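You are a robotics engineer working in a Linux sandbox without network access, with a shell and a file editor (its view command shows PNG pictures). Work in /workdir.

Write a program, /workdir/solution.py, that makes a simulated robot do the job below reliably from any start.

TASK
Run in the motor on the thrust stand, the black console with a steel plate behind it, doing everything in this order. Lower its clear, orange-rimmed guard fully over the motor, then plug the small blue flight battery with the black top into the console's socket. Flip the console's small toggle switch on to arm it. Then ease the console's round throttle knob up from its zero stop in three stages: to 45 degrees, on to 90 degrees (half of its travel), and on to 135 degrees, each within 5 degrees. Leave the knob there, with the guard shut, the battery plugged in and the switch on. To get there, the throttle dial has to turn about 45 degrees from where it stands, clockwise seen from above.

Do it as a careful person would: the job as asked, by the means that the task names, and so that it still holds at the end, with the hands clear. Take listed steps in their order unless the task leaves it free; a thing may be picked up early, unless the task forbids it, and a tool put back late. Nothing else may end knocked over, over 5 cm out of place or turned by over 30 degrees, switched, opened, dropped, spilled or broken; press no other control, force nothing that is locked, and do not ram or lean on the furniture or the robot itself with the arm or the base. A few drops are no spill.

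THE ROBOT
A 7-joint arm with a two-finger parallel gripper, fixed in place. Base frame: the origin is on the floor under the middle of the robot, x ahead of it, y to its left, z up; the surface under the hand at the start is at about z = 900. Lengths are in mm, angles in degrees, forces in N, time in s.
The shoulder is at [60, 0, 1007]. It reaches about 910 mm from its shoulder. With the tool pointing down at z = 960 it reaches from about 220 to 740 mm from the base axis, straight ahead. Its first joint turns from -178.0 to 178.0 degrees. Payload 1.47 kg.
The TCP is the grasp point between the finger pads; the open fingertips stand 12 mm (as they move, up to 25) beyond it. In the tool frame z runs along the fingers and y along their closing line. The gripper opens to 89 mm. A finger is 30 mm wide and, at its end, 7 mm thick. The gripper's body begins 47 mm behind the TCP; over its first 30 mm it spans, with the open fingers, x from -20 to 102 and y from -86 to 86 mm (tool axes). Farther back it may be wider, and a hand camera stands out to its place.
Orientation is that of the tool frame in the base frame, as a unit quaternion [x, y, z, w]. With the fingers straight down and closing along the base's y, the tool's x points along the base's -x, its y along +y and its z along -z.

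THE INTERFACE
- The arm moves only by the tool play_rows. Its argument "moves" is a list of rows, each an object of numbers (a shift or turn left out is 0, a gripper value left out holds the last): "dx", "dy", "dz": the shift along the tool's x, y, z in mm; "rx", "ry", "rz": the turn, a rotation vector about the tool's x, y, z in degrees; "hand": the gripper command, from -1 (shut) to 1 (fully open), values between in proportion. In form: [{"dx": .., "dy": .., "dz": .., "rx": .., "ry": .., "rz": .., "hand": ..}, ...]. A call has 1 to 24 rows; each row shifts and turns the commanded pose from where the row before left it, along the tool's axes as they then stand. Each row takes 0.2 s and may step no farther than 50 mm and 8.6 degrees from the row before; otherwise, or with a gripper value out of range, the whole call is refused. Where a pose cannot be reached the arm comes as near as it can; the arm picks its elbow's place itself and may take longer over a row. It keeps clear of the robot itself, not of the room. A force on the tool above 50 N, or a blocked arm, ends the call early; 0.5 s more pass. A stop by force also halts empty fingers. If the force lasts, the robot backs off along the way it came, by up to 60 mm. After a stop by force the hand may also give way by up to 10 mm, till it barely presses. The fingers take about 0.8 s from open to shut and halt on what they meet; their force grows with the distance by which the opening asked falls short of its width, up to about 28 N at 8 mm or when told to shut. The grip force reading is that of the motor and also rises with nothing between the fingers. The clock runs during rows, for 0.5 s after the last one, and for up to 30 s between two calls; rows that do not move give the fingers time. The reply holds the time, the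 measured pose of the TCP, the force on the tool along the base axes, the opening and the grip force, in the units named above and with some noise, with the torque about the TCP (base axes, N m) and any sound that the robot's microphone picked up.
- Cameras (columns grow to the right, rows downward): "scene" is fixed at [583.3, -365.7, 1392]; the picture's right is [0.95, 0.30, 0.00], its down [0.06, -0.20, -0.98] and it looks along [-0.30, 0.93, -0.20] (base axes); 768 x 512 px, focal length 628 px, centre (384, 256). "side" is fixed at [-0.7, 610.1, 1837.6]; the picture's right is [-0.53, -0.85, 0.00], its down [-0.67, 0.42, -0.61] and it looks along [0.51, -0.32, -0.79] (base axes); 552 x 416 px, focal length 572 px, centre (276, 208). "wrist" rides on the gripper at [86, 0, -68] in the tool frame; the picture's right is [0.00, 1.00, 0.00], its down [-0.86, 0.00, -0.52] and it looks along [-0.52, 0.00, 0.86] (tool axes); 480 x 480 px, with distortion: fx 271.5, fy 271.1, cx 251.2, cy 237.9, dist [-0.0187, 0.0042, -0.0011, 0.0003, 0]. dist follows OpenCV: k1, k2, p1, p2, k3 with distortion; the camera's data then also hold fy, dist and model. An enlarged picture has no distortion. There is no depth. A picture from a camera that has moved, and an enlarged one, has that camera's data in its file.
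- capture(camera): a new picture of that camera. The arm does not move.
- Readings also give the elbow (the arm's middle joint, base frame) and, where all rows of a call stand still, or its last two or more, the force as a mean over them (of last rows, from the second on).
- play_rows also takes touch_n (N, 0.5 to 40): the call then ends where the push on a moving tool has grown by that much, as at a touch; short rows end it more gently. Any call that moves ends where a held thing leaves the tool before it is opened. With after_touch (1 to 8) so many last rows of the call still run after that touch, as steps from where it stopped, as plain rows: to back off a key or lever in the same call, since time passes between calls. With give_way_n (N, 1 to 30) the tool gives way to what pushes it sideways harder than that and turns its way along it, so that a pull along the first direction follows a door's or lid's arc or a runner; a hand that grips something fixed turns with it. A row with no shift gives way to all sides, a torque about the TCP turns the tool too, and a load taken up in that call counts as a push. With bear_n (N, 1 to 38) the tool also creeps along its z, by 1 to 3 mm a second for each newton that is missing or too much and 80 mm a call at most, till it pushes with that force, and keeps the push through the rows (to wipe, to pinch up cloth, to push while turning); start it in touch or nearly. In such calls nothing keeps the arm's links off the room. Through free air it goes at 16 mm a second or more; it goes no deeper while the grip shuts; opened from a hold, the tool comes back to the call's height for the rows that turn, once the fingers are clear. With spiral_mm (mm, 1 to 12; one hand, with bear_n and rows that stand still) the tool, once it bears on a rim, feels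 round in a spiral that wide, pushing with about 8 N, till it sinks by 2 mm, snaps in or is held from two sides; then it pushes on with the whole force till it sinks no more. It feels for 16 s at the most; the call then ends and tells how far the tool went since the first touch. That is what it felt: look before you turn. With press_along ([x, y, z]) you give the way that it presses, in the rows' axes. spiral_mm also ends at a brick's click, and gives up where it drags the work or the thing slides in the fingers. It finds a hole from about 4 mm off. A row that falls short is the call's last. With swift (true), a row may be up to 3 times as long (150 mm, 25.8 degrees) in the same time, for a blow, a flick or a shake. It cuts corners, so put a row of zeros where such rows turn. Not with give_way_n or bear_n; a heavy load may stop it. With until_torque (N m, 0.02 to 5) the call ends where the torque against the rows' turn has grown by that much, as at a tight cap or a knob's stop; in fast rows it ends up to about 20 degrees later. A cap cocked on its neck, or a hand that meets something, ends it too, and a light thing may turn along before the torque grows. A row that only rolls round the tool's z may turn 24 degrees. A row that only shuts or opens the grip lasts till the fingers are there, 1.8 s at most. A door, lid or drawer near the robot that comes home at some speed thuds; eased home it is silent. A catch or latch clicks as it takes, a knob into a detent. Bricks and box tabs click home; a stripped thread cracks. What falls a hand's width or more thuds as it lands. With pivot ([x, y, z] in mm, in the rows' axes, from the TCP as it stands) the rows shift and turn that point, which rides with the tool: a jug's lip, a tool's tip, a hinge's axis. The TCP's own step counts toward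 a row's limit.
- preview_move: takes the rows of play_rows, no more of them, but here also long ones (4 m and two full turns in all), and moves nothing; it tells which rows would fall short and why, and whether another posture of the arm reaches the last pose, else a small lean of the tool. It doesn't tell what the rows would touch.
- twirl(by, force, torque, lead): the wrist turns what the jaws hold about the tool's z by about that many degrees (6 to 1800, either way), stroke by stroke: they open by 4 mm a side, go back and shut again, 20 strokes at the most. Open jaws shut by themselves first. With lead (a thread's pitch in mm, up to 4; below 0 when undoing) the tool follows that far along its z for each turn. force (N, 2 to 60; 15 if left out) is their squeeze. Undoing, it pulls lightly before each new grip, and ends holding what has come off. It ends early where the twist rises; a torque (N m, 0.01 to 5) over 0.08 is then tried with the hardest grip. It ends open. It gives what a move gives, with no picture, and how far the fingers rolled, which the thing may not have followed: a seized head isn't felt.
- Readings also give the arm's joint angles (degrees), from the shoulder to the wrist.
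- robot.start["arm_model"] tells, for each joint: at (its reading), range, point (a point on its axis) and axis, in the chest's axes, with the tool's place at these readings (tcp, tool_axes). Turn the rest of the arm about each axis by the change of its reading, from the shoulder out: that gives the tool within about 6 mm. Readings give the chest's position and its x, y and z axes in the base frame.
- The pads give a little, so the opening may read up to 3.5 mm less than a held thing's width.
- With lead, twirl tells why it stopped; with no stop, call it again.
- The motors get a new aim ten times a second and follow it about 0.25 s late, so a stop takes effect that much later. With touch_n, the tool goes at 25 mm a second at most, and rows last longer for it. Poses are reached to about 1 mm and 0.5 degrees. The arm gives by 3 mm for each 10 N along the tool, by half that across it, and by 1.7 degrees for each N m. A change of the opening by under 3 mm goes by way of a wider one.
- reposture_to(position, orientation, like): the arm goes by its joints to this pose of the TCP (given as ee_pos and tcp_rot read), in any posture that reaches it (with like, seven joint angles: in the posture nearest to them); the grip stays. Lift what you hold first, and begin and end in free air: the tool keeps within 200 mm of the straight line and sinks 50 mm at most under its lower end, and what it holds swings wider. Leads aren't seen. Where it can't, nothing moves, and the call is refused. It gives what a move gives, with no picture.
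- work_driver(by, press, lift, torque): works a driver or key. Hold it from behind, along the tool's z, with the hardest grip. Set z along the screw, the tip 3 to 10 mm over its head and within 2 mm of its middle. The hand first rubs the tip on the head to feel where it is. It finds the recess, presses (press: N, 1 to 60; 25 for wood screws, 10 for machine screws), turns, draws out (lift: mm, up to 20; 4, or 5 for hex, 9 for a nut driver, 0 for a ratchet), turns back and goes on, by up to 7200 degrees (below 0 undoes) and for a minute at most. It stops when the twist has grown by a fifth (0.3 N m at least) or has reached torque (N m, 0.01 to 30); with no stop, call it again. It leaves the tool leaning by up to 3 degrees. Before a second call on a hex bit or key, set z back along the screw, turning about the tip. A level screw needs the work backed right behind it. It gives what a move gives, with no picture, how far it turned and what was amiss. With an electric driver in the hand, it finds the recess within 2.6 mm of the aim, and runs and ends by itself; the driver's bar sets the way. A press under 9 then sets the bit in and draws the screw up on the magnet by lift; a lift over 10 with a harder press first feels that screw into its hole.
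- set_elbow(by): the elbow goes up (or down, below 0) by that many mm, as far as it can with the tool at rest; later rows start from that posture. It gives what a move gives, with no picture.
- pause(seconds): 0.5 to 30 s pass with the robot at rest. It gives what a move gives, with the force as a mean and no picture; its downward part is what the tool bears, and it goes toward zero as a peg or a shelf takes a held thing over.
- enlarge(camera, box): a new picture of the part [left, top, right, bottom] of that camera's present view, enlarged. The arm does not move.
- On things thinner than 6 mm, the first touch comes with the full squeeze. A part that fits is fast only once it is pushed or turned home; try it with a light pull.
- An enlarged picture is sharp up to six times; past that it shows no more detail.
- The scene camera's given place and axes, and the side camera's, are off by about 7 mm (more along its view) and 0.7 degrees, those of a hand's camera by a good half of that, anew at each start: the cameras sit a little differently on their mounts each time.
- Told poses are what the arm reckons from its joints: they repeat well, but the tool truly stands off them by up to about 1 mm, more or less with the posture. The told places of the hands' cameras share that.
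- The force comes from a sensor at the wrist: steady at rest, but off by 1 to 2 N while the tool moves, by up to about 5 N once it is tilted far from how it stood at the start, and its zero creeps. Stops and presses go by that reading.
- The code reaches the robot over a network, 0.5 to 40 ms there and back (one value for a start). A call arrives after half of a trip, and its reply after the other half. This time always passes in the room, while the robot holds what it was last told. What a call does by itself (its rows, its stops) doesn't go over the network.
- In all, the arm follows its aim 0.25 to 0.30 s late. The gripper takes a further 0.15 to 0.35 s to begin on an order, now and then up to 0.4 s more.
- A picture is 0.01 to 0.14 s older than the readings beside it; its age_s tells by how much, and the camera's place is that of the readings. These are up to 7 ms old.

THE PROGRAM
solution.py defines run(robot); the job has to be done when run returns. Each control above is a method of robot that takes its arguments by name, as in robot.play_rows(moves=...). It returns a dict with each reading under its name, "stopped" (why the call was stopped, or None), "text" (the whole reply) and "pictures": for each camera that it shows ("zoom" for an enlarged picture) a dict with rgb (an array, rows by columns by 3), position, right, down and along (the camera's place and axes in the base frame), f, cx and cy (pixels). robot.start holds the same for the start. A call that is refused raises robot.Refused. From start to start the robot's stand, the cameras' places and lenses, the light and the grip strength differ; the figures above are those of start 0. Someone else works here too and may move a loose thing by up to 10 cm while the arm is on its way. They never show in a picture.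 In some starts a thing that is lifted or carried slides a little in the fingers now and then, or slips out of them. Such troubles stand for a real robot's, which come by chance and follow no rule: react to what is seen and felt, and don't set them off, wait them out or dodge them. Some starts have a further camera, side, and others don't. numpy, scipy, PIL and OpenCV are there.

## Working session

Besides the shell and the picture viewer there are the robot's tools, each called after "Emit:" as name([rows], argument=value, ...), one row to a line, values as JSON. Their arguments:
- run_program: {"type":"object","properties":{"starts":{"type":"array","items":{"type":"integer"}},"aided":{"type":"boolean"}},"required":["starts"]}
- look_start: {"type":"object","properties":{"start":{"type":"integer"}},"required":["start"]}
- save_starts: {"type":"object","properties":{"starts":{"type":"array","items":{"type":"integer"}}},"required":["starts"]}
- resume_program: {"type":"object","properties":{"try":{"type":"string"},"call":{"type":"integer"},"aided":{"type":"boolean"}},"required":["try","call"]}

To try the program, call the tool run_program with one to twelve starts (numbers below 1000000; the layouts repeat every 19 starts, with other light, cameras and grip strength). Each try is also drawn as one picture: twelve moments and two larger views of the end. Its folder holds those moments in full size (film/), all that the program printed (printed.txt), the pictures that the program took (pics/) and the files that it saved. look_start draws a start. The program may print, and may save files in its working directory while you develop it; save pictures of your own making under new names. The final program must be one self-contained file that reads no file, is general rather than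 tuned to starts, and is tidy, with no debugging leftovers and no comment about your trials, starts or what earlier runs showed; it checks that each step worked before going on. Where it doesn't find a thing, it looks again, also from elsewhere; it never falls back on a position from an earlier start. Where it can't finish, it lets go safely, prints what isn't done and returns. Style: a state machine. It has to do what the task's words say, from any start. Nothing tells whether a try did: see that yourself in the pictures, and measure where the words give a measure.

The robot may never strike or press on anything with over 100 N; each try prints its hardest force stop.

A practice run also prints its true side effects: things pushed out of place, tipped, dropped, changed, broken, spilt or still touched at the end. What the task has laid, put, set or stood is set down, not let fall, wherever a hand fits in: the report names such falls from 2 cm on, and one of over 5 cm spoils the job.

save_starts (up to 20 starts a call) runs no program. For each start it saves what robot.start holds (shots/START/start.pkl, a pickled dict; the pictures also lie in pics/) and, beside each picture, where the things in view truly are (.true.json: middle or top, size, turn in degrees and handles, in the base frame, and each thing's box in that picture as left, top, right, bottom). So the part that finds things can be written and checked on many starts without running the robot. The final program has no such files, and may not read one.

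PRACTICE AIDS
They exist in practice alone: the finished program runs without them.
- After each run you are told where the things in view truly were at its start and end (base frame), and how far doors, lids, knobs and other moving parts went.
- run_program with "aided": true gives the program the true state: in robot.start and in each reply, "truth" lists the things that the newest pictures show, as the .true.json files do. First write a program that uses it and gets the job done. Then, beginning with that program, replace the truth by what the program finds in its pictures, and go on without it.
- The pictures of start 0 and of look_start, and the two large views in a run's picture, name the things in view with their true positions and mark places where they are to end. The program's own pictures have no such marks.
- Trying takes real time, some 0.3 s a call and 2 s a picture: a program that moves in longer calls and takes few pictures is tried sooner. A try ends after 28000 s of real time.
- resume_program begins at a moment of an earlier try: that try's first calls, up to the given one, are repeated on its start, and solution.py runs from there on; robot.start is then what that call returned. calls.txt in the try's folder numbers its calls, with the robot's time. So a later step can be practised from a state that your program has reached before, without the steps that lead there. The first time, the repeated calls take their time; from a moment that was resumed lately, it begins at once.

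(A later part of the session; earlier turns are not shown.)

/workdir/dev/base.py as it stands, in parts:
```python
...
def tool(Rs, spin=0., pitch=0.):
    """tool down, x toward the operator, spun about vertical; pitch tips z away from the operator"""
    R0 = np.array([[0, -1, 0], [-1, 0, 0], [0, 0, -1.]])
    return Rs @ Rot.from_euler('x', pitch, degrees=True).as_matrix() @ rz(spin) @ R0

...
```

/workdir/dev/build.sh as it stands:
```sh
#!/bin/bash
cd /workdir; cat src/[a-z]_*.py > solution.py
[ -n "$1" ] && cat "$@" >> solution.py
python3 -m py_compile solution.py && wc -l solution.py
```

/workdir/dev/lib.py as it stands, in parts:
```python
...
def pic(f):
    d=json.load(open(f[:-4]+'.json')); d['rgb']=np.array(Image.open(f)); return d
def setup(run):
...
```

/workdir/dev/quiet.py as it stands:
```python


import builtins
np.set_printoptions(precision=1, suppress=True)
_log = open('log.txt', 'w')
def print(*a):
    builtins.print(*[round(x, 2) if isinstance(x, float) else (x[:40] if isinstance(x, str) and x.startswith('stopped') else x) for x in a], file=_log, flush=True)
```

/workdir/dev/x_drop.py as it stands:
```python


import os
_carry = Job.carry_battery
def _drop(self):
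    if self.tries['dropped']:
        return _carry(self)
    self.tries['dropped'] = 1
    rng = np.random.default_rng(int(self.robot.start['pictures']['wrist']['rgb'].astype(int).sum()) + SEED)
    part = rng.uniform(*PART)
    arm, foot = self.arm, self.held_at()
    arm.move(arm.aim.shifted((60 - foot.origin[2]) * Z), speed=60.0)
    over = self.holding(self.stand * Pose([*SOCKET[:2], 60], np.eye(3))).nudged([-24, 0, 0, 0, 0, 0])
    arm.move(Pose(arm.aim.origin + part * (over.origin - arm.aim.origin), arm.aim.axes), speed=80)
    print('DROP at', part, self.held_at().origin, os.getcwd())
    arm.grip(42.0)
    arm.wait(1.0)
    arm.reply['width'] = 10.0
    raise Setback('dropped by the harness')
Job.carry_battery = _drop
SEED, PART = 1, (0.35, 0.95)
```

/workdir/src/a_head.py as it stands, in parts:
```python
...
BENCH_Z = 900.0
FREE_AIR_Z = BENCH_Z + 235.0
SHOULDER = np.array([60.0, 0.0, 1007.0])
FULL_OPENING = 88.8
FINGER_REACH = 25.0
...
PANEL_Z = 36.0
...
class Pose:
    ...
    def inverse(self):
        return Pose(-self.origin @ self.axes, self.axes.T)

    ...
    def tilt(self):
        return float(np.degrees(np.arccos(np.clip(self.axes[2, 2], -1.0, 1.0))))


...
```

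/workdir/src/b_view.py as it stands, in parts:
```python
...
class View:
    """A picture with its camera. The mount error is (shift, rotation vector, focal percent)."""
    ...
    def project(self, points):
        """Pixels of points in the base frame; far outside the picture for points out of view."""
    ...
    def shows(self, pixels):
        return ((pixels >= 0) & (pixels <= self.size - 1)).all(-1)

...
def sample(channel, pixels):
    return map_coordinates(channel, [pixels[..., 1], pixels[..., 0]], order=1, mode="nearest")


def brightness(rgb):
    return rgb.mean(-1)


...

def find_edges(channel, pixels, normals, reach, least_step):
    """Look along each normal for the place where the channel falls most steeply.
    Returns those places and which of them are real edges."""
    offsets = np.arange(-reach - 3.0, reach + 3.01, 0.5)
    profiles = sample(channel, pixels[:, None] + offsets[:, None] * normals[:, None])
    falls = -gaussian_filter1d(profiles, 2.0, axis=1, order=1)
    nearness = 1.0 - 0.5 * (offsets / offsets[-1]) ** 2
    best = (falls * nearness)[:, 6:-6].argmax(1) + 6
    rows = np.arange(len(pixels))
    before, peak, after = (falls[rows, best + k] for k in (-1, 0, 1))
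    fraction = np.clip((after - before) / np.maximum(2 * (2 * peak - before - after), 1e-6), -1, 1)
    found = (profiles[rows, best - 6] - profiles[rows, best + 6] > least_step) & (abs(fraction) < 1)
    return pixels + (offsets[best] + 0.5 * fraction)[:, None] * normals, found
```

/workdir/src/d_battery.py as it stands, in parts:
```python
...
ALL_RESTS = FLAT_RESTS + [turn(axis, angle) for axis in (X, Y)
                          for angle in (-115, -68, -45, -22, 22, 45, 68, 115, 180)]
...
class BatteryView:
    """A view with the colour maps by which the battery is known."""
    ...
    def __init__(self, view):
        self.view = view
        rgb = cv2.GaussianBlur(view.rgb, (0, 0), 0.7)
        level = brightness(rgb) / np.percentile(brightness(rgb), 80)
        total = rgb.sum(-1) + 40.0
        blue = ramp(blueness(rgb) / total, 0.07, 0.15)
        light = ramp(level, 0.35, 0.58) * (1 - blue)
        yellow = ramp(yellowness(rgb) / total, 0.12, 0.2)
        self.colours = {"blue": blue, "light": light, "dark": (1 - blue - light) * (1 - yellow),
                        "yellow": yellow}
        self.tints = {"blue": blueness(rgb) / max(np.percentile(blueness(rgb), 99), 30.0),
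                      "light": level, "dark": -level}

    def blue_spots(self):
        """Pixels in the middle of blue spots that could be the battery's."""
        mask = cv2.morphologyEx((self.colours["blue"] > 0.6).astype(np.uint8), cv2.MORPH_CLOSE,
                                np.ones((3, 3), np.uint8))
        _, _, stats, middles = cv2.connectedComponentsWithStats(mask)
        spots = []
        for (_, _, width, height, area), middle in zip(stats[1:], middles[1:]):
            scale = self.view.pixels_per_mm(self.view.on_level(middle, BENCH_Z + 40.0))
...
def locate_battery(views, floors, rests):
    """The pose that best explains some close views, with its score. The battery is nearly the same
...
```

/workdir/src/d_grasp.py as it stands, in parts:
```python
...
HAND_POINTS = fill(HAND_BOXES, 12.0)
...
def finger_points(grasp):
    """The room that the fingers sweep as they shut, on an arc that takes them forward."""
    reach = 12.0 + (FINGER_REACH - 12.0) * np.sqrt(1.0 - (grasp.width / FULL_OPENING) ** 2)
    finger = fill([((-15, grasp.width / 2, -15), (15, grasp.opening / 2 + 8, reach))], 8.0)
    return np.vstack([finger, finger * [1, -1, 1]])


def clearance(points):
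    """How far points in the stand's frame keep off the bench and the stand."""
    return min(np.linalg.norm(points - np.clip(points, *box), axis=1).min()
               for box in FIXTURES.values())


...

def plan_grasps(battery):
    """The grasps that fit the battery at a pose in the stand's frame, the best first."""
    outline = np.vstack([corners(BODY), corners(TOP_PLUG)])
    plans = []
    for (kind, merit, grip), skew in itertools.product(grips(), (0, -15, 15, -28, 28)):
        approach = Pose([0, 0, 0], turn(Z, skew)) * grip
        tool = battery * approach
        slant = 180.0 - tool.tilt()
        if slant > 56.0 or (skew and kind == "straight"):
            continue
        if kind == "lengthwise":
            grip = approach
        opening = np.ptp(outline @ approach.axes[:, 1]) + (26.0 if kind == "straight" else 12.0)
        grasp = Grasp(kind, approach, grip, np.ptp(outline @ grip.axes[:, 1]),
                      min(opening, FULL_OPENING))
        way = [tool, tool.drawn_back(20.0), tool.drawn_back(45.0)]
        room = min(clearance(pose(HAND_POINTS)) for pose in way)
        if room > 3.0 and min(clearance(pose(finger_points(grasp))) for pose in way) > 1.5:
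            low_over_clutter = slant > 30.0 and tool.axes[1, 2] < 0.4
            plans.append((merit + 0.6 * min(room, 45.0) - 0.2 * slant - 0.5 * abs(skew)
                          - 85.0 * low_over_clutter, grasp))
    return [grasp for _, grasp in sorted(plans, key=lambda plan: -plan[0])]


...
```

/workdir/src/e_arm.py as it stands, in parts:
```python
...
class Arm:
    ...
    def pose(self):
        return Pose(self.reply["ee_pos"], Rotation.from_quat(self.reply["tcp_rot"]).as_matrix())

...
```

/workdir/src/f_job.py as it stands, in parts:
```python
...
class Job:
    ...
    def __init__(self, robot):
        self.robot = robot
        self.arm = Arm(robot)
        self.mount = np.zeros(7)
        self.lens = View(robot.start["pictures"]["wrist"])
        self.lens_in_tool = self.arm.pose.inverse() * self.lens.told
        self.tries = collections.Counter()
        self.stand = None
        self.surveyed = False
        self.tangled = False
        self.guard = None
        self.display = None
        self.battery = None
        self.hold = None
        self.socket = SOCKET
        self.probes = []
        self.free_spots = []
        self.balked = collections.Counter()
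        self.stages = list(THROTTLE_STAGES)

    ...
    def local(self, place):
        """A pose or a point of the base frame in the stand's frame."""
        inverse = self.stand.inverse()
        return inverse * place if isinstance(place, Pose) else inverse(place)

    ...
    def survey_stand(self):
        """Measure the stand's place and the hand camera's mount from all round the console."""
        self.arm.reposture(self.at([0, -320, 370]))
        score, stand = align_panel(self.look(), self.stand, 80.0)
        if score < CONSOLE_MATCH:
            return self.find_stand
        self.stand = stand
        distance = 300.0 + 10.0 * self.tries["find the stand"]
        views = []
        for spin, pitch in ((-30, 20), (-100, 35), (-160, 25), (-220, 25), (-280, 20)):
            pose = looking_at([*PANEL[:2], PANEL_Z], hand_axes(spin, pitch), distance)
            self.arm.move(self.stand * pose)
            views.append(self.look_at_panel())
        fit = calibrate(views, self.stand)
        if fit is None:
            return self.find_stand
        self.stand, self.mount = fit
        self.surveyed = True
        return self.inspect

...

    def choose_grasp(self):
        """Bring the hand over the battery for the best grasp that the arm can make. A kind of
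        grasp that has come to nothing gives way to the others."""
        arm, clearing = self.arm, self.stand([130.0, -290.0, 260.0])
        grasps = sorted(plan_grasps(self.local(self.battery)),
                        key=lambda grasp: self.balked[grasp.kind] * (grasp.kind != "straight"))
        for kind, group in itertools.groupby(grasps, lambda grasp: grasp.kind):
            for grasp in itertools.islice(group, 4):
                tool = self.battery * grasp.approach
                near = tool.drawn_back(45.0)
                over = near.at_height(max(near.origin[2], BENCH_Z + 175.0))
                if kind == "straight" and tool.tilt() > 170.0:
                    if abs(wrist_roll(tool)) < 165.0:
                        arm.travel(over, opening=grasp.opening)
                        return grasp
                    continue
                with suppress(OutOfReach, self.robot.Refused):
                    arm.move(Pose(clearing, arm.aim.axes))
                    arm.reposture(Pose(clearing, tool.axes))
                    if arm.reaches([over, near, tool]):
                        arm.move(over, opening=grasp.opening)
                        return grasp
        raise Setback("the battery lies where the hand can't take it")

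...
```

```bash
cd /workdir && python3 - <<'EOF'
def sub(path, old, new):
    t = open(path).read()
    assert t.count(old) == 1, (path, old, t.count(old))
    open(path, 'w').write(t.replace(old, new))

sub('src/b_view.py', '''def find_edges(channel''', '''def bare_bench(rgb):
    """Which pixels have the bench's hue, taken to be the usual one among the well-lit pixels."""
    rgb = cv2.GaussianBlur(rgb, (0, 0), 2.0)
    level = brightness(rgb)
    hue = rgb / (level[..., None] + 1.0)
    lit = level > 0.7 * np.percentile(level, 80)
    alike = np.linalg.norm(hue - np.median(hue[lit], axis=0), axis=-1) < 0.1
    return (alike & (level > 0.28 * np.median(level[lit]))).astype(np.float32)


def find_edges(channel''')

sub('src/d_battery.py', '''                      "light": level, "dark": -level}

''', '''                      "light": level, "dark": -level}
        self.bench = bare_bench(view.rgb)

    def shows_free(self, points):
        """Which points are surely in free air, because the bench shows behind them."""
        pixels = self.view.project(points)
        return (sample(self.bench, pixels) > 0.5) & self.view.shows(pixels)

''')

g = 'src/d_grasp.py'
sub(g, '''def plan_grasps(battery):
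    """The grasps that fit the battery at a pose in the stand's frame, the best first."""
''', '''def plan_grasps(battery, is_free):
    """The grasps that fit the battery at a pose in the stand's frame, the best first. Those whose
    fingers come down where `is_free` doesn't vouch for the room are ranked low."""
''')
sub(g, '''        room = min(clearance(pose(HAND_POINTS)) for pose in way)
        if room > 3.0 and min(clearance(pose(finger_points(grasp))) for pose in way) > 1.5:
            low_over_clutter = slant > 30.0 and tool.axes[1, 2] < 0.4
            plans.append((merit + 0.6 * min(room, 45.0) - 0.2 * slant - 0.5 * abs(skew)
                          - 85.0 * low_over_clutter, grasp))
''', '''        fingers = finger_points(grasp)
        room = min(clearance(pose(HAND_POINTS)) for pose in way)
        if room > 3.0 and min(clearance(pose(fingers)) for pose in way) > 1.5:
            backs = tool(fingers[abs(fingers[:, 1]) > grasp.width / 2 + 3.0])
            doubtful = np.sum(~is_free(backs) & (backs[:, 2] < CLUTTER_HEIGHT))
            low_over_clutter = slant > 30.0 and tool.axes[1, 2] < 0.4
            plans.append((merit + 0.6 * min(room, 45.0) - 0.2 * slant - 0.5 * abs(skew)
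                          - 85.0 * low_over_clutter - 15.0 * doubtful, grasp))
''')
sub('src/a_head.py', '''FREE_AIR_Z = BENCH_Z + 235.0
''', '''FREE_AIR_Z = BENCH_Z + 235.0
CLUTTER_HEIGHT = 32.0
''')
f = 'src/f_job.py'
sub(f, '''        self.battery = None
''', '''        self.battery = None
        self.close_views = []
''')
sub(f, '''        views = []
        pitch = np.interp(''', '''        views = self.close_views = []
        pitch = np.interp(''')
sub(f, '''    def choose_grasp(self):
''', '''    def is_free(self, points):
        """Which points of the stand's frame the close views of the battery show to be free."""
        return np.any([view.shows_free(self.stand(points)) for view in self.close_views], axis=0)

    def choose_grasp(self):
''')
sub(f, 'plan_grasps(self.local(self.battery)),', 'plan_grasps(self.local(self.battery), self.is_free),')
EOF
cat > dev/t_bare2.py <<'EOF'
exec(open('dev/lib.py').read())
import re
for run in sys.argv[1:]:
    st,m,fs=setup('runs/'+run)
    seq=''.join('w' if 'wrist' in x else 'z' if 'zoom' in x else 's' for x in fs)
    for mm in re.finditer('wzwzzzzz',seq):
        i=mm.start()+3
        views=[BatteryView(View(pic(f),m)) for f in fs[i:i+4]]
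        sc,p=locate_battery(views,st.origin[2]+np.array([0,PANEL_Z]),ALL_RESTS)
        if p is None or sc<0.65: continue
        b=st.inverse()*p
        if b.tilt()<5: continue
        print(run,fs[i][-12:],round(sc,2),b.origin,b.axes[:,2],b.axes[:,1])
        free=lambda pts: np.any([v.shows_free(st(pts)) for v in views],axis=0)
        t=time.time(); P=plan_grasps(b,free); t=time.time()-t
        Q=plan_grasps(b,lambda pts: np.ones(len(pts),bool))
        for name,L in (('new',P[:3]),('old',Q[:1])):
          for g in L:
            fp=finger_points(g); pts=(b*g.approach)(fp[abs(fp[:,1])>g.width/2+3])
            print('   ',name,g.kind,(b*g.approach).axes[:,2],round(g.opening),int((~free(pts)&(pts[:,2]<32)).sum()),round(t,2))
EOF
python3 dev/t_bare2.py 026_start107 $(grep -l "slipped\|DROP" runs/*/log.txt | cut -d/ -f2) 2>&1 | cut -c1-130
```

```text
026_start107 072_zoom.png 0.93 [ 221.   -217.98   17.15] [-0.03  1.   -0.01] [0.02 0.01 1.  ]
    new lengthwise [-0.02 -0.01 -1.  ] 89 0 0.21
    new lengthwise [-0.02 -0.01 -1.  ] 89 0 0.21
    new lengthwise [-0.02 -0.01 -1.  ] 89 0 0.21
    old across [-0.02 -0.01 -1.  ] 50 40 0.21
026_start107 104_zoom.png 0.92 [ 221.02 -217.98   16.5 ] [-0.03  1.   -0.01] [0.02 0.01 1.  ]
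    new lengthwise [-0.02 -0.01 -1.  ] 89 0 0.21
    new lengthwise [-0.02 -0.01 -1.  ] 89 0 0.21
    new lengthwise [-0.02 -0.01 -1.  ] 89 0 0.21
    old across [-0.02 -0.01 -1.  ] 50 40 0.21
026_start107 142_zoom.png 0.91 [ 169.19 -190.74   16.92] [-0.   -1.   -0.01] [-0.01 -0.01  1.  ]
    new leaning [ 0.01  0.71 -0.7 ] 50 0 0.24
    new leaning [ 0.01  0.71 -0.7 ] 50 0 0.24
    new leaning [ 0.01  0.51 -0.86] 50 0 0.24
    old leaning [ 0.01  0.71 -0.7 ] 50 0 0.24
019_start1 074_zoom.png 0.81 [ 193.47 -201.79   19.59] [ 0.71 -0.71 -0.02] [ 0.71  0.71 -0.  ]
    new leaning [-0.51  0.51 -0.7 ] 46 0 0.24
    new leaning [-0.51  0.51 -0.7 ] 46 0 0.24
    new leaning [-0.21  0.52 -0.83] 55 0 0.24
    old leaning [-0.51  0.51 -0.7 ] 46 0 0.24
019_start8 074_zoom.png 0.71 [ 173.23 -204.64   19.6 ] [ 0.94 -0.34 -0.01] [0.34 0.94 0.02]
    new across [ 0.    0.02 -1.  ] 46 0 0.26
    new across [ 0.    0.02 -1.  ] 46 0 0.26
    new across [ 0.    0.02 -1.  ] 46 0 0.26
    old across [ 0.    0.02 -1.  ] 46 0 0.26
019_start9 074_zoom.png 0.8 [ 142.66 -186.78   19.83] [ 0.99 -0.13 -0.01] [0.13 0.99 0.  ]
    new across [-0.01  0.   -1.  ] 46 0 0.24
    new across [-0.01  0.   -1.  ] 46 0 0.24
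    new across [-0.01  0.   -1.  ] 46 0 0.24
    old across [-0.01  0.   -1.  ] 46 0 0.24
020_start11 074_zoom.png 0.78 [ 153.77 -155.65   19.82] [ 0.85 -0.52 -0.01] [ 0.52  0.85 -0.  ]
    new leaning [-0.32  0.45 -0.83] 55 0 0.25
    new leaning [-0.51  0.53 -0.68] 55 0 0.25
    new across [-0.01  0.   -1.  ] 46 0 0.25
    old leaning [-0.32  0.45 -0.83] 55 0 0.25
020_start7 074_zoom.png 0.83 [ 187.44 -145.11   18.25] [ 0.37 -0.93 -0.01] [ 0.93  0.37 -0.04]
    new leaning [-0.    0.54 -0.84] 55 3 0.22
    new leaning [-0.11  0.72 -0.69] 55 4 0.22
    new lengthwise [-0.04 -0.01 -1.  ] 89 0 0.22
    old leaning [-0.28  0.65 -0.7 ] 46 11 0.22
021_start10 074_zoom.png 0.93 [ 151.32 -121.54   27.41] [ 0.95 -0.29 -0.14] [-0.13  0.02 -0.99]
    new across [-0.13  0.02 -0.99] 50 0 0.23
    new across [-0.13  0.02 -0.99] 50 0 0.23
    new across [-0.13  0.02 -0.99] 50 0 0.23
    old across [-0.13  0.02 -0.99] 50 0 0.23
021_start10 106_zoom.png 0.93 [ 152.04 -121.84   28.91] [ 0.94 -0.29 -0.17] [-0.17  0.03 -0.99]
    new across [-0.17  0.03 -0.99] 50 0 0.21
    new across [-0.17  0.03 -0.99] 50 0 0.21
    new across [-0.17  0.03 -0.99] 50 0 0.21
    old across [-0.17  0.03 -0.99] 50 0 0.21
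021_start10 142_zoom.png 0.87 [ 168.53 -197.3    25.36] [-0.01 -0.99 -0.11] [ 0.01  0.11 -0.99]
    new leaning [ 0.01  0.78 -0.63] 50 0 0.24
    new leaning [ 0.01  0.78 -0.63] 50 0 0.24
    new leaning [ 0.01  0.59 -0.81] 50 0 0.24
    old leaning [ 0.01  0.78 -0.63] 50 0 0.24
021_start13 074_zoom.png 0.89 [ 146.26 -129.24   19.89] [ 0.97  0.25 -0.01] [-0.25  0.97 -0.  ]
    new across [-0.01 -0.   -1.  ] 46 0 0.22
    new across [-0.01 -0.   -1.  ] 46 0 0.22
    new across [-0.08  0.25 -0.97] 55 0 0.22
    old across [-0.01 -0.   -1.  ] 46 0 0.22
021_start13 126_zoom.png 0.87 [ 168.45 -192.49   19.94] [ 0.   -1.   -0.01] [1. 0. 0.]
    new leaning [ 0.    0.72 -0.7 ] 46 0 0.24
    new leaning [ 0.    0.72 -0.7 ] 46 0 0.24
    new leaning [ 0.    0.51 -0.86] 46 0 0.24
    old leaning [ 0.    0.72 -0.7 ] 46 0 0.24
023_start1 143_zoom.png 0.92 [  91.94 -296.02   26.03] [-0.01  0.99 -0.12] [ 0.02 -0.12 -0.99]
    new across [ 0.02 -0.12 -0.99] 50 0 0.23
    new across [ 0.02 -0.12 -0.99] 50 0 0.23
    new across [ 0.02 -0.12 -0.99] 50 0 0.23
    old across [ 0.02 -0.12 -0.99] 50 0 0.23
023_start1 180_zoom.png 0.87 [ 178.32 -195.88   25.82] [ 0.   -0.99 -0.12] [-0.01  0.12 -0.99]
    new leaning [-0.01  0.78 -0.62] 50 0 0.22
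    new leaning [-0.01  0.78 -0.62] 50 0 0.22
    new leaning [-0.01  0.6  -0.8 ] 50 0 0.22
    old leaning [-0.01  0.78 -0.62] 50 0 0.22
023_start1 243_zoom.png 0.91 [ 104.78 -319.67   25.47] [-0.2   0.97 -0.11] [ 0.04 -0.11 -0.99]
    new across [ 0.04 -0.11 -0.99] 50 0 0.22
    new across [ 0.04 -0.11 -0.99] 50 0 0.22
    new across [ 0.04 -0.11 -0.99] 50 0 0.22
    old across [ 0.04 -0.11 -0.99] 50 0 0.22
023_start1 278_zoom.png 0.88 [ 179.29 -197.72   25.31] [ 0.01 -0.99 -0.11] [-0.    0.11 -0.99]
    new leaning [-0.01  0.78 -0.62] 50 0 0.22
    new leaning [-0.01  0.78 -0.62] 50 0 0.22
    new leaning [-0.01  0.59 -0.8 ] 50 0 0.22
    old leaning [-0.01  0.78 -0.62] 50 0 0.22
023_start1 339_zoom.png 0.9 [  91.74 -133.83   42.25] [-0.01 -0.38  0.92] [-0.    0.92  0.38]
    new straight [ 0.01  0.38 -0.92] 60 0 0.41
    new straight [ 0.01  0.38 -0.92] 60 0 0.41
    new leaning [ 0.01 -0.13 -0.99] 50 0 0.41
    old straight [ 0.01  0.38 -0.92] 60 0 0.41
023_start1 374_zoom.png 0.91 [  86.82 -324.05   25.45] [ 0.2   0.97 -0.11] [-0.04 -0.1  -0.99]
    new across [-0.04 -0.1  -0.99] 50 0 0.26
    new across [-0.04 -0.1  -0.99] 50 0 0.26
    new across [-0.04 -0.1  -0.99] 50 0 0.26
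    old across [-0.04 -0.1  -0.99] 50 0 0.26
023_start1 404_zoom.png 0.91 [  86.52 -322.41   25.89] [ 0.22  0.97 -0.11] [-0.04 -0.1  -0.99]
    new across [-0.04 -0.1  -0.99] 50 0 0.25
    new across [-0.04 -0.1  -0.99] 50 0 0.25
    new across [-0.04 -0.1  -0.99] 50 0 0.25
    old across [-0.04 -0.1  -0.99] 50 0 0.25
```

```bash
cd /workdir && sed -i 's/- 15.0 \* doubtful/- 30.0 * doubtful/' src/d_grasp.py && grep -v "^   \|^guess\|^display\|^inspect" runs/023_start1/log.txt | cut -c1-170 | head -50; echo; grep -v "^   \|^guess\|^display\|^inspect" runs/025_start1/log.txt | cut -c1-170 | head -30
```

```text
sweep 0.76 [ 621.5 -451.   900. ]
battery 0.89 [ 169.  -230.1   -0.3] [0. 0. 1.] [ 0.  1. -0.]
grasp straight [ 0.  0. 70.] [-0. -0. -1.] 60.0 [-55.8, 5.3, 0.4, 92.8, -0.1, 82.0, -100.3]
foot 0.91 0.95 [ 168.7 -230.    -0.5]
carry_battery: the arm fell short of a pose
back off [ 122.5 -135.1  132. ] 34.7  71.5
set down [ 168.7 -230.    70. ] [ 0.  0. -1.] [0. 0. 1.]
set_battery_down: the arm fell short of a pose
back off [ 162.  -227.7   95.6] 34.7  75.5
set down [ 168.7 -230.    70. ] [ 0.  0. -1.] [0. 0. 1.]
lowered stopped in row 3: the force on the tool  [ 168.9 -230.4   25.3] [-57.2, 5.4, 1.9, 105.7, -0.3, 68.7, -100.4]
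battery 0.89 [ 180.6 -233.7   -1.8] [ 0. -0.  1.] [0. 1. 0.]
grasp straight [ 0.  0. 70.] [-0.  0. -1.] 60.0 [-34.2, 4.9, -24.1, 94.0, 2.4, 81.2, -102.0]
foot 0.91 0.99 [ 180.4 -233.7   -1.1]
hold [100. 100. 100. 100.] 0.91 [-0.1 -1.1  0.2] [ 0.3 -0.   0.3] 34.7 27.6
contacts [-0.1 -1.   0. ]
<lambda>: harness
back off [  91.  -133.4  130.2] 34.7  109.0
set down [ 168.8 -228.4   69.8] [-0. -0. -1.] [ 0. -0.  1.]
lowered stopped in row 14: the force on the tool [ 168.  -229.5   -0.8] [-33.9, 7.6, -22.5, 107.9, 3.2, 65.2, -102.3]
battery 0.89 [ 168.4 -229.3   -0.4] [ 0. -0.  1.] [0. 1. 0.]
grasp straight [ 0.  0. 70.] [-0.  0. -1.] 60.0 [-33.8, 5.7, -22.9, 93.0, 2.1, 81.8, -101.9]
foot 0.91 0.95 [ 168.1 -229.8   -0.6]
hold [100. 100. 100. 100.] 0.91 [-0.2 -0.9  0.3] [0.1 0.3 0.2] 34.7 27.9
contacts [ 0.3 -0.7  0. ]
<lambda>: harness
back off [  91.4 -134.4  130.1] 34.7  146.8
lowered stopped in row 10: the force on the tool [  91.  -134.5   41.7] [-32.1, 24.3, -18.9, 78.9, 8.1, 77.8, -96.5]
battery 0.93 [  90.  -295.2   30.1] [ 0.   1.  -0.2] [-0.  -0.2 -1. ]
battery 0.92 [  91.9 -296.    26. ] [-0.   1.  -0.1] [ 0.  -0.1 -1. ]
grasp across [ 0. -8. 39.] [ 0.  -0.1 -1. ] 50.0 [-14.1, 6.2, -34.4, 91.7, 2.2, 89.9, 175.4]
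foot 0.9 1.0 [  92.  -294.5   26.2]
set down [ 180.4 -236.4   29.1] [ 0.   0.1 -1. ] [-0.  -1.  -0.1]
lowered stopped in row 12: the force on the tool [ 178.9 -195.5   28.8] [-21.3, 4.1, -36.5, 120.9, 5.5, 48.9, -16.1]
battery 0.93 [ 177.  -196.3   29.5] [ 0.  -1.  -0.2] [-0.   0.2 -1. ]
battery 0.87 [ 178.3 -195.9   25.8] [ 0.  -1.  -0.1] [-0.   0.1 -1. ]
grasp leaning [  0.  -14.1  64.1] [-0.   0.8 -0.6] 50.0 [-99.9, -43.5, 33.0, 148.8, 74.9, 38.4, -70.0]
foot 0.91 0.46 [ 178.6 -195.2   25.5]
set down [ 168.7 -244.1   64.1] [ 0.   0.7 -0.7] [0. 0. 1.]
lowered stopped in row 14: the force on the tool [ 169.1 -229.2    0. ] [-121.4, -29.6, 64.5, 143.3, 91.0, 29.0, 98.3]
battery 0.89 [ 168.5 -229.3   -0.9] [ 0. -0.  1.] [-0.  1.  0.]
grasp straight [ 0.  0. 70.] [-0.  0. -1.] 60.0 [-35.1, 5.5, -21.8, 93.1, 2.4, 81.7, -102.9]
foot 0.91 0.99 [ 168.1 -229.5   -0.7]
hold [100. 100. 100. 100.] 0.91 [ 0.1 -1.1  0.5] [0.3 0.2 0.4] 34.7 28.3
contacts [ 0.2 -0.8  0. ]
<lambda>: harness
back off [  91.3 -133.8  129.8] 34.7  289.6
lowered stopped in row 10: the force on the tool [  90.8 -134.5   42.6] [-32.7, 24.8, -18.1, 77.8, 7.6, 78.7, -96.0]
battery 0.94 [ 104.2 -319.8   25.2] [-0.2  1.  -0.1] [ 0.  -0.1 -1. ]
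battery 0.91 [ 104.8 -319.7   25.5] [-0.2  1.  -0.1] [ 0.  -0.1 -1. ]

battery 0.89 [ 169.2 -230.2   -1.2] [ 0. -0.  1.] [0. 1. 0.]
grasp straight [ 0.  0. 60.] [-0.  0. -1.] 60.0 [-34.4, 5.4, -22.5, 93.2, 2.2, 81.8, -102.0]
foot 0.91 0.99 [ 169.2 -230.3   -0.8]
hold [100. 100. 100. 100.] 0.87 [ 0.1 -0.9  0.5] [ 0.1 -0.1  0.3] 34.7 28.1
contacts [ 0.6 -0.7  0. ]
hold [100. 100. 100. 100.] 0.9 [-0.  -0.3  0.5] [-0.  -0.3  0.1] 34.7 27.6
pull True stopped in row 6: the force on the tool  [-0.3  0.7  0.2] [ 3.7 -1.3 -2.3]
seated 0.94 [-0.3  0.6 -0.1]
switch stopped in row 15: the force on the tool [  41.4 -160.    76.6] snapclick
knob -0.13
knob 45.33
knob 89.91
knob 134.96
Done: guard shut, battery plugged in, switch on, throttle run up.
```

```bash
cd /workdir && sed -i 's/(60 - foot.origin\[2\])/(CARRY_HEIGHT - foot.origin[2])/; s/\[\*SOCKET\[:2\], 60\]/[*SOCKET[:2], CARRY_HEIGHT]/; s/^SEED, PART = .*/SEED, PART = 2, (0.1, 1.0)/' dev/x_drop.py && cat dev/x_drop.py | tail -12 && dev/build.sh dev/quiet.py dev/x_drop.py
```

```text
    part = rng.uniform(*PART)
    arm, foot = self.arm, self.held_at()
    arm.move(arm.aim.shifted((CARRY_HEIGHT - foot.origin[2]) * Z), speed=60.0)
    over = self.holding(self.stand * Pose([*SOCKET[:2], CARRY_HEIGHT], np.eye(3))).nudged([-24, 0, 0, 0, 0, 0])
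    arm.move(Pose(arm.aim.origin + part * (over.origin - arm.aim.origin), arm.aim.axes), speed=80)
    print('DROP at', part, self.held_at().origin, os.getcwd())
    arm.grip(42.0)
    arm.wait(1.0)
    arm.reply['width'] = 10.0
    raise Setback('dropped by the harness')
Job.carry_battery = _drop
SEED, PART = 2, (0.1, 1.0)
1456 solution.py
```

Emit:
run_program(starts=[107,114,106,105,2,3], aided=true)

```text
start 107: the program ran to its end; ended at 259 s after 171 calls; force stops 0; side effects: none; picture: runs/027_start107/film.png
truly, at the start (base frame, mm): propeller guard middle [687.0, -518.0, 1110.0], turned to 60.0 degrees (shut 0.0, open 100.0); thrust stand middle [629.0, -459.0, 923.0], turned -135.0 degrees; throttle dial middle [578.0, -288.0, 944.0], turned to 0.0 degrees (shut 0.0, open 180.0)
truly, at the end (base frame, mm): propeller guard middle [663.0, -494.0, 985.0], turned to -0.0 degrees (shut 0.0, open 100.0); thrust stand middle [629.0, -459.0, 923.0], turned -135.0 degrees; arming switch middle [495.0, -384.0, 951.0], turned to 40.0 degrees (shut 0.0, open 40.0); throttle dial middle [579.0, -288.0, 944.0], turned to 135.0 degrees (shut 0.0, open 180.0); flight battery middle [471.0, -432.0, 976.0], turned -135.0 degrees; propeller nut middle [665.0, -495.0, 971.0], turned 179.0 degrees; small anticlockwise propeller middle [686.0, -218.0, 904.0], turned -45.0 degrees; thrust stand motor middle [665.0, -495.0, 954.0], turned to 25513.7 degrees (shut 0.0, open 360.0); cell tester button middle [309.0, -521.0, 923.0], slid to -0.0 (shut 0.0, open 2.0)
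truly, parts that move: propeller guard turns from 0 (shut) to 100 (open) degrees: 60 at the start, -0 to 60 on the way, -0 at the end; throttle dial turns from 0 (shut) to 180 (open) degrees: 0 at the start, 0 to 135 on the way, 135 at the end; arming switch turns from 0 (shut) to 40 (open) degrees: -0 at the start, -0 to 40 on the way, 40 at the end; thrust stand motor turns from 0 (shut) to 360 (open) degrees: -0 at the start, -0 to 25513.7 on the way, 25513.7 at the end; ultrasonic bath start button slides from 0 (shut) to 2 (open) mm: -0 at the start, -0 to -0 on the way, -0 at the end; cell tester button slides from 0 (shut) to 2 (open) mm: -0 at the start, -0 to -0 on the way, -0 at the end; ultrasonic bath lid turns from 0 (shut) to 100 (open) degrees: -0 at the start, -0 to -0 on the way, -0 at the end; battery tin lid turns from 0 (shut) to 105 (open) degrees: -0 at the start, -0 to -0 on the way, -0 at the end

start 114: the program ran to its end; ended at 301 s after 201 calls; force stops 0; side effects: none; picture: runs/027_start114/film.png
truly, at the start (base frame, mm): propeller guard middle [553.0, 581.0, 1110.0], turned to 60.0 degrees (shut 0.0, open 100.0); thrust stand middle [494.0, 523.0, 923.0], turned -45.0 degrees; arming switch middle [413.0, 382.0, 951.0], turned to -0.0 degrees (shut 0.0, open 40.0); throttle dial middle [324.0, 472.0, 944.0], turned to 0.0 degrees (shut 0.0, open 180.0)
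truly, at the end (base frame, mm): propeller guard middle [529.0, 557.0, 985.0], turned to -0.0 degrees (shut 0.0, open 100.0); thrust stand middle [494.0, 523.0, 923.0], turned -45.0 degrees; arming switch middle [420.0, 389.0, 951.0], turned to 40.0 degrees (shut 0.0, open 40.0); throttle dial middle [324.0, 472.0, 944.0], turned to 134.7 degrees (shut 0.0, open 180.0); flight battery middle [467.0, 365.0, 976.0], turned -45.0 degrees; propeller nut middle [530.0, 559.0, 971.0], turned -44.0 degrees; small anticlockwise propeller middle [254.0, 580.0, 904.0], turned 45.0 degrees; thrust stand motor middle [530.0, 559.0, 954.0], turned to 25921.2 degrees (shut 0.0, open 360.0); cell tester button middle [557.0, 203.0, 923.0], slid to -0.0 (shut 0.0, open 2.0); ultrasonic bath start button middle [244.0, 654.0, 941.0], slid to -0.0 (shut 0.0, open 2.0)
truly, parts that move: propeller guard turns from 0 (shut) to 100 (open) degrees: 60 at the start, -0 to 60 on the way, -0 at the end; arming switch turns from 0 (shut) to 40 (open) degrees: -0 at the start, -0 to 40 on the way, 40 at the end; throttle dial turns from 0 (shut) to 180 (open) degrees: 0 at the start, 0 to 134.7 on the way, 134.7 at the end; thrust stand motor turns from 0 (shut) to 360 (open) degrees: -0 at the start, -0 to 25921.2 on the way, 25921.2 at the end; ultrasonic bath start button slides from 0 (shut) to 2 (open) mm: -0 at the start, -0 to -0 on the way, -0 at the end; cell tester button slides from 0 (shut) to 2 (open) mm: -0 at the start, -0 to -0 on the way, -0 at the end; ultrasonic bath lid turns from 0 (shut) to 100 (open) degrees: -0 at the start, -0 to -0 on the way, -0 at the end; battery tin lid turns from 0 (shut) to 105 (open) degrees: -0 at the start, -0 to -0 on the way, -0 at the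 end

start 106: the program ran to its end; ended at 251 s after 170 calls; force stops 0; side effects: none; picture: runs/027_start106/film.png
truly, at the start (base frame, mm): propeller guard middle [652.0, -482.0, 1110.0], turned to 60.0 degrees (shut 0.0, open 100.0); thrust stand middle [593.0, -423.0, 923.0], turned -135.0 degrees; arming switch middle [453.0, -343.0, 951.0], turned to -0.0 degrees (shut 0.0, open 40.0); throttle dial middle [543.0, -253.0, 944.0], turned to 0.0 degrees (shut 0.0, open 180.0)
truly, at the end (base frame, mm): propeller guard middle [628.0, -458.0, 985.0], turned to -0.0 degrees (shut 0.0, open 100.0); thrust stand middle [593.0, -423.0, 923.0], turned -135.0 degrees; arming switch middle [459.0, -349.0, 951.0], turned to 40.0 degrees (shut 0.0, open 40.0); throttle dial middle [543.0, -253.0, 944.0], turned to 134.5 degrees (shut 0.0, open 180.0); flight battery middle [436.0, -396.0, 976.0], turned -135.0 degrees; propeller nut middle [629.0, -459.0, 971.0], turned 18.0 degrees; small anticlockwise propeller middle [651.0, -183.0, 904.0], turned -45.0 degrees; thrust stand motor middle [629.0, -459.0, 954.0], turned to 26432.5 degrees (shut 0.0, open 360.0); cell tester button middle [274.0, -486.0, 923.0], slid to -0.0 (shut 0.0, open 2.0); ultrasonic bath start button middle [725.0, -173.0, 941.0], slid to -0.0 (shut 0.0, open 2.0)
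truly, parts that move: propeller guard turns from 0 (shut) to 100 (open) degrees: 60 at the start, -0 to 60 on the way, -0 at the end; arming switch turns from 0 (shut) to 40 (open) degrees: -0 at the start, -0 to 40 on the way, 40 at the end; throttle dial turns from 0 (shut) to 180 (open) degrees: 0 at the start, 0 to 134.5 on the way, 134.5 at the end; thrust stand motor turns from 0 (shut) to 360 (open) degrees: -0 at the start, -0 to 26432.5 on the way, 26432.5 at the end; ultrasonic bath start button slides from 0 (shut) to 2 (open) mm: -0 at the start, -0 to -0 on the way, -0 at the end; cell tester button slides from 0 (shut) to 2 (open) mm: -0 at the start, -0 to -0 on the way, -0 at the end; ultrasonic bath lid turns from 0 (shut) to 100 (open) degrees: -0 at the start, -0 to -0 on the way, -0 at the end; charger mode dial turns from 0 (shut) to 120 (open) degrees: 0 at the start, 0 to 0 on the way, 0 at the end

start 105: the program ran to its end; ended at 302 s after 201 calls; force stops 0; side effects: none; picture: runs/027_start105/film.png
truly, at the start (base frame, mm): propeller guard middle [687.0, -518.0, 1110.0], turned to 60.0 degrees (shut 0.0, open 100.0); thrust stand middle [629.0, -459.0, 923.0], turned -135.0 degrees; arming switch middle [488.0, -378.0, 951.0], turned to -0.0 degrees (shut 0.0, open 40.0); throttle dial middle [578.0, -288.0, 944.0], turned to 0.0 degrees (shut 0.0, open 180.0)
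truly, at the end (base frame, mm): propeller guard middle [663.0, -494.0, 985.0], turned to -0.0 degrees (shut 0.0, open 100.0); thrust stand middle [629.0, -459.0, 923.0], turned -135.0 degrees; arming switch middle [495.0, -384.0, 951.0], turned to 40.0 degrees (shut 0.0, open 40.0); throttle dial middle [579.0, -288.0, 944.0], turned to 135.1 degrees (shut 0.0, open 180.0); flight battery middle [471.0, -432.0, 976.0], turned -135.0 degrees; propeller nut middle [665.0, -495.0, 971.0], turned 4.0 degrees; small anticlockwise propeller middle [686.0, -218.0, 904.0], turned -45.0 degrees; thrust stand motor middle [665.0, -495.0, 954.0], turned to 25699.1 degrees (shut 0.0, open 360.0)
truly, parts that move: propeller guard turns from 0 (shut) to 100 (open) degrees: 60 at the start, -0 to 60 on the way, -0 at the end; arming switch turns from 0 (shut) to 40 (open) degrees: -0 at the start, -0 to 40 on the way, 40 at the end; throttle dial turns from 0 (shut) to 180 (open) degrees: 0 at the start, 0 to 135.1 on the way, 135.1 at the end; thrust stand motor turns from 0 (shut) to 360 (open) degrees: -0 at the start, -0 to 25699.1 on the way, 25699.1 at the end; ultrasonic bath start button slides from 0 (shut) to 2 (open) mm: -0 at the start, -0 to -0 on the way, -0 at the end; cell tester button slides from 0 (shut) to 2 (open) mm: -0 at the start, -0 to -0 on the way, -0 at the end; ultrasonic bath lid turns from 0 (shut) to 100 (open) degrees: -0 at the start, -0 to -0 on the way, -0 at the end; charger mode dial turns from 0 (shut) to 120 (open) degrees: 0 at the start, 0 to 0 on the way, 0 at the end

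start 2: the program ran to its end; ended at 188 s after 139 calls; force stops 0; side effects: none; picture: runs/027_start2/film.png
truly, at the start (base frame, mm): propeller guard middle [652.0, -482.0, 1110.0], turned to 60.0 degrees (shut 0.0, open 100.0); thrust stand middle [593.0, -423.0, 923.0], turned -135.0 degrees; arming switch middle [453.0, -343.0, 951.0], turned to -0.0 degrees (shut 0.0, open 40.0); throttle dial middle [543.0, -253.0, 944.0], turned to 0.0 degrees (shut 0.0, open 180.0)
truly, at the end (base frame, mm): propeller guard middle [628.0, -458.0, 985.0], turned to -0.0 degrees (shut 0.0, open 100.0); thrust stand middle [593.0, -423.0, 923.0], turned -135.0 degrees; arming switch middle [459.0, -349.0, 951.0], turned to 40.0 degrees (shut 0.0, open 40.0); throttle dial middle [543.0, -253.0, 944.0], turned to 135.8 degrees (shut 0.0, open 180.0); flight battery middle [436.0, -396.0, 976.0], turned -135.0 degrees; propeller nut middle [629.0, -459.0, 971.0], turned 151.0 degrees; small anticlockwise propeller middle [651.0, -183.0, 904.0], turned -45.0 degrees; thrust stand motor middle [629.0, -459.0, 954.0], turned to 25846.2 degrees (shut 0.0, open 360.0); cell tester button middle [274.0, -486.0, 923.0], slid to -0.0 (shut 0.0, open 2.0); ultrasonic bath start button middle [725.0, -173.0, 941.0], slid to -0.0 (shut 0.0, open 2.0)
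truly, parts that move: propeller guard turns from 0 (shut) to 100 (open) degrees: 60 at the start, -0 to 60 on the way, -0 at the end; arming switch turns from 0 (shut) to 40 (open) degrees: -0 at the start, -0 to 40 on the way, 40 at the end; throttle dial turns from 0 (shut) to 180 (open) degrees: 0 at the start, 0 to 135.8 on the way, 135.8 at the end; thrust stand motor turns from 0 (shut) to 360 (open) degrees: -0 at the start, -0 to 25846.2 on the way, 25846.2 at the end; ultrasonic bath start button slides from 0 (shut) to 2 (open) mm: -0 at the start, -0 to -0 on the way, -0 at the end; cell tester button slides from 0 (shut) to 2 (open) mm: -0 at the start, -0 to -0 on the way, -0 at the end; ultrasonic bath lid turns from 0 (shut) to 100 (open) degrees: -0 at the start, -0 to -0 on the way, -0 at the end; charger mode dial turns from 0 (shut) to 120 (open) degrees: 0 at the start, 0 to 0 on the way, 0 at the end

start 3: the program ran to its end; ended at 355 s after 233 calls; force stops 0; side effects: none; picture: runs/027_start3/film.png
truly, at the start (base frame, mm): propeller guard middle [553.0, 582.0, 1110.0], turned to 60.0 degrees (shut 0.0, open 100.0); thrust stand middle [494.0, 523.0, 923.0], turned -45.0 degrees; arming switch middle [413.0, 382.0, 951.0], turned to -0.0 degrees (shut 0.0, open 40.0); throttle dial middle [324.0, 472.0, 944.0], turned to 0.0 degrees (shut 0.0, open 180.0); flight battery middle [455.0, 243.0, 939.0], turned -45.0 degrees
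truly, at the end (base frame, mm): propeller guard middle [529.0, 557.0, 985.0], turned to -0.0 degrees (shut 0.0, open 100.0); thrust stand middle [494.0, 523.0, 923.0], turned -45.0 degrees; arming switch middle [419.0, 389.0, 951.0], turned to 40.0 degrees (shut 0.0, open 40.0); throttle dial middle [324.0, 473.0, 944.0], turned to 135.1 degrees (shut 0.0, open 180.0); flight battery middle [467.0, 365.0, 976.0], turned -45.0 degrees; propeller nut middle [530.0, 559.0, 971.0], turned -33.0 degrees; small anticlockwise propeller middle [253.0, 580.0, 904.0], turned 45.0 degrees; thrust stand motor middle [530.0, 559.0, 954.0], turned to 26292.2 degrees (shut 0.0, open 360.0); cell tester button middle [556.0, 203.0, 923.0], slid to -0.0 (shut 0.0, open 2.0); ultrasonic bath start button middle [244.0, 654.0, 941.0], slid to -0.0 (shut 0.0, open 2.0)
truly, parts that move: propeller guard turns from 0 (shut) to 100 (open) degrees: 60 at the start, -0 to 60 on the way, -0 at the end; arming switch turns from 0 (shut) to 40 (open) degrees: -0 at the start, -0 to 40 on the way, 40 at the end; throttle dial turns from 0 (shut) to 180 (open) degrees: 0 at the start, 0 to 135.1 on the way, 135.1 at the end; thrust stand motor turns from 0 (shut) to 360 (open) degrees: -0 at the start, -0 to 26292.2 on the way, 26292.2 at the end; cell tester button slides from 0 (shut) to 2 (open) mm: -0 at the start, -0 to -0 on the way, -0 at the end; ultrasonic bath start button slides from 0 (shut) to 2 (open) mm: -0 at the start, -0 to -0 on the way, -0 at the end; ultrasonic bath lid turns from 0 (shut) to 100 (open) degrees: -0 at the start, -0 to -0 on the way, -0 at the end; charger mode dial turns from 0 (shut) to 120 (open) degrees: 0 at the start, 0 to 0 on the way, 0 at the end
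```

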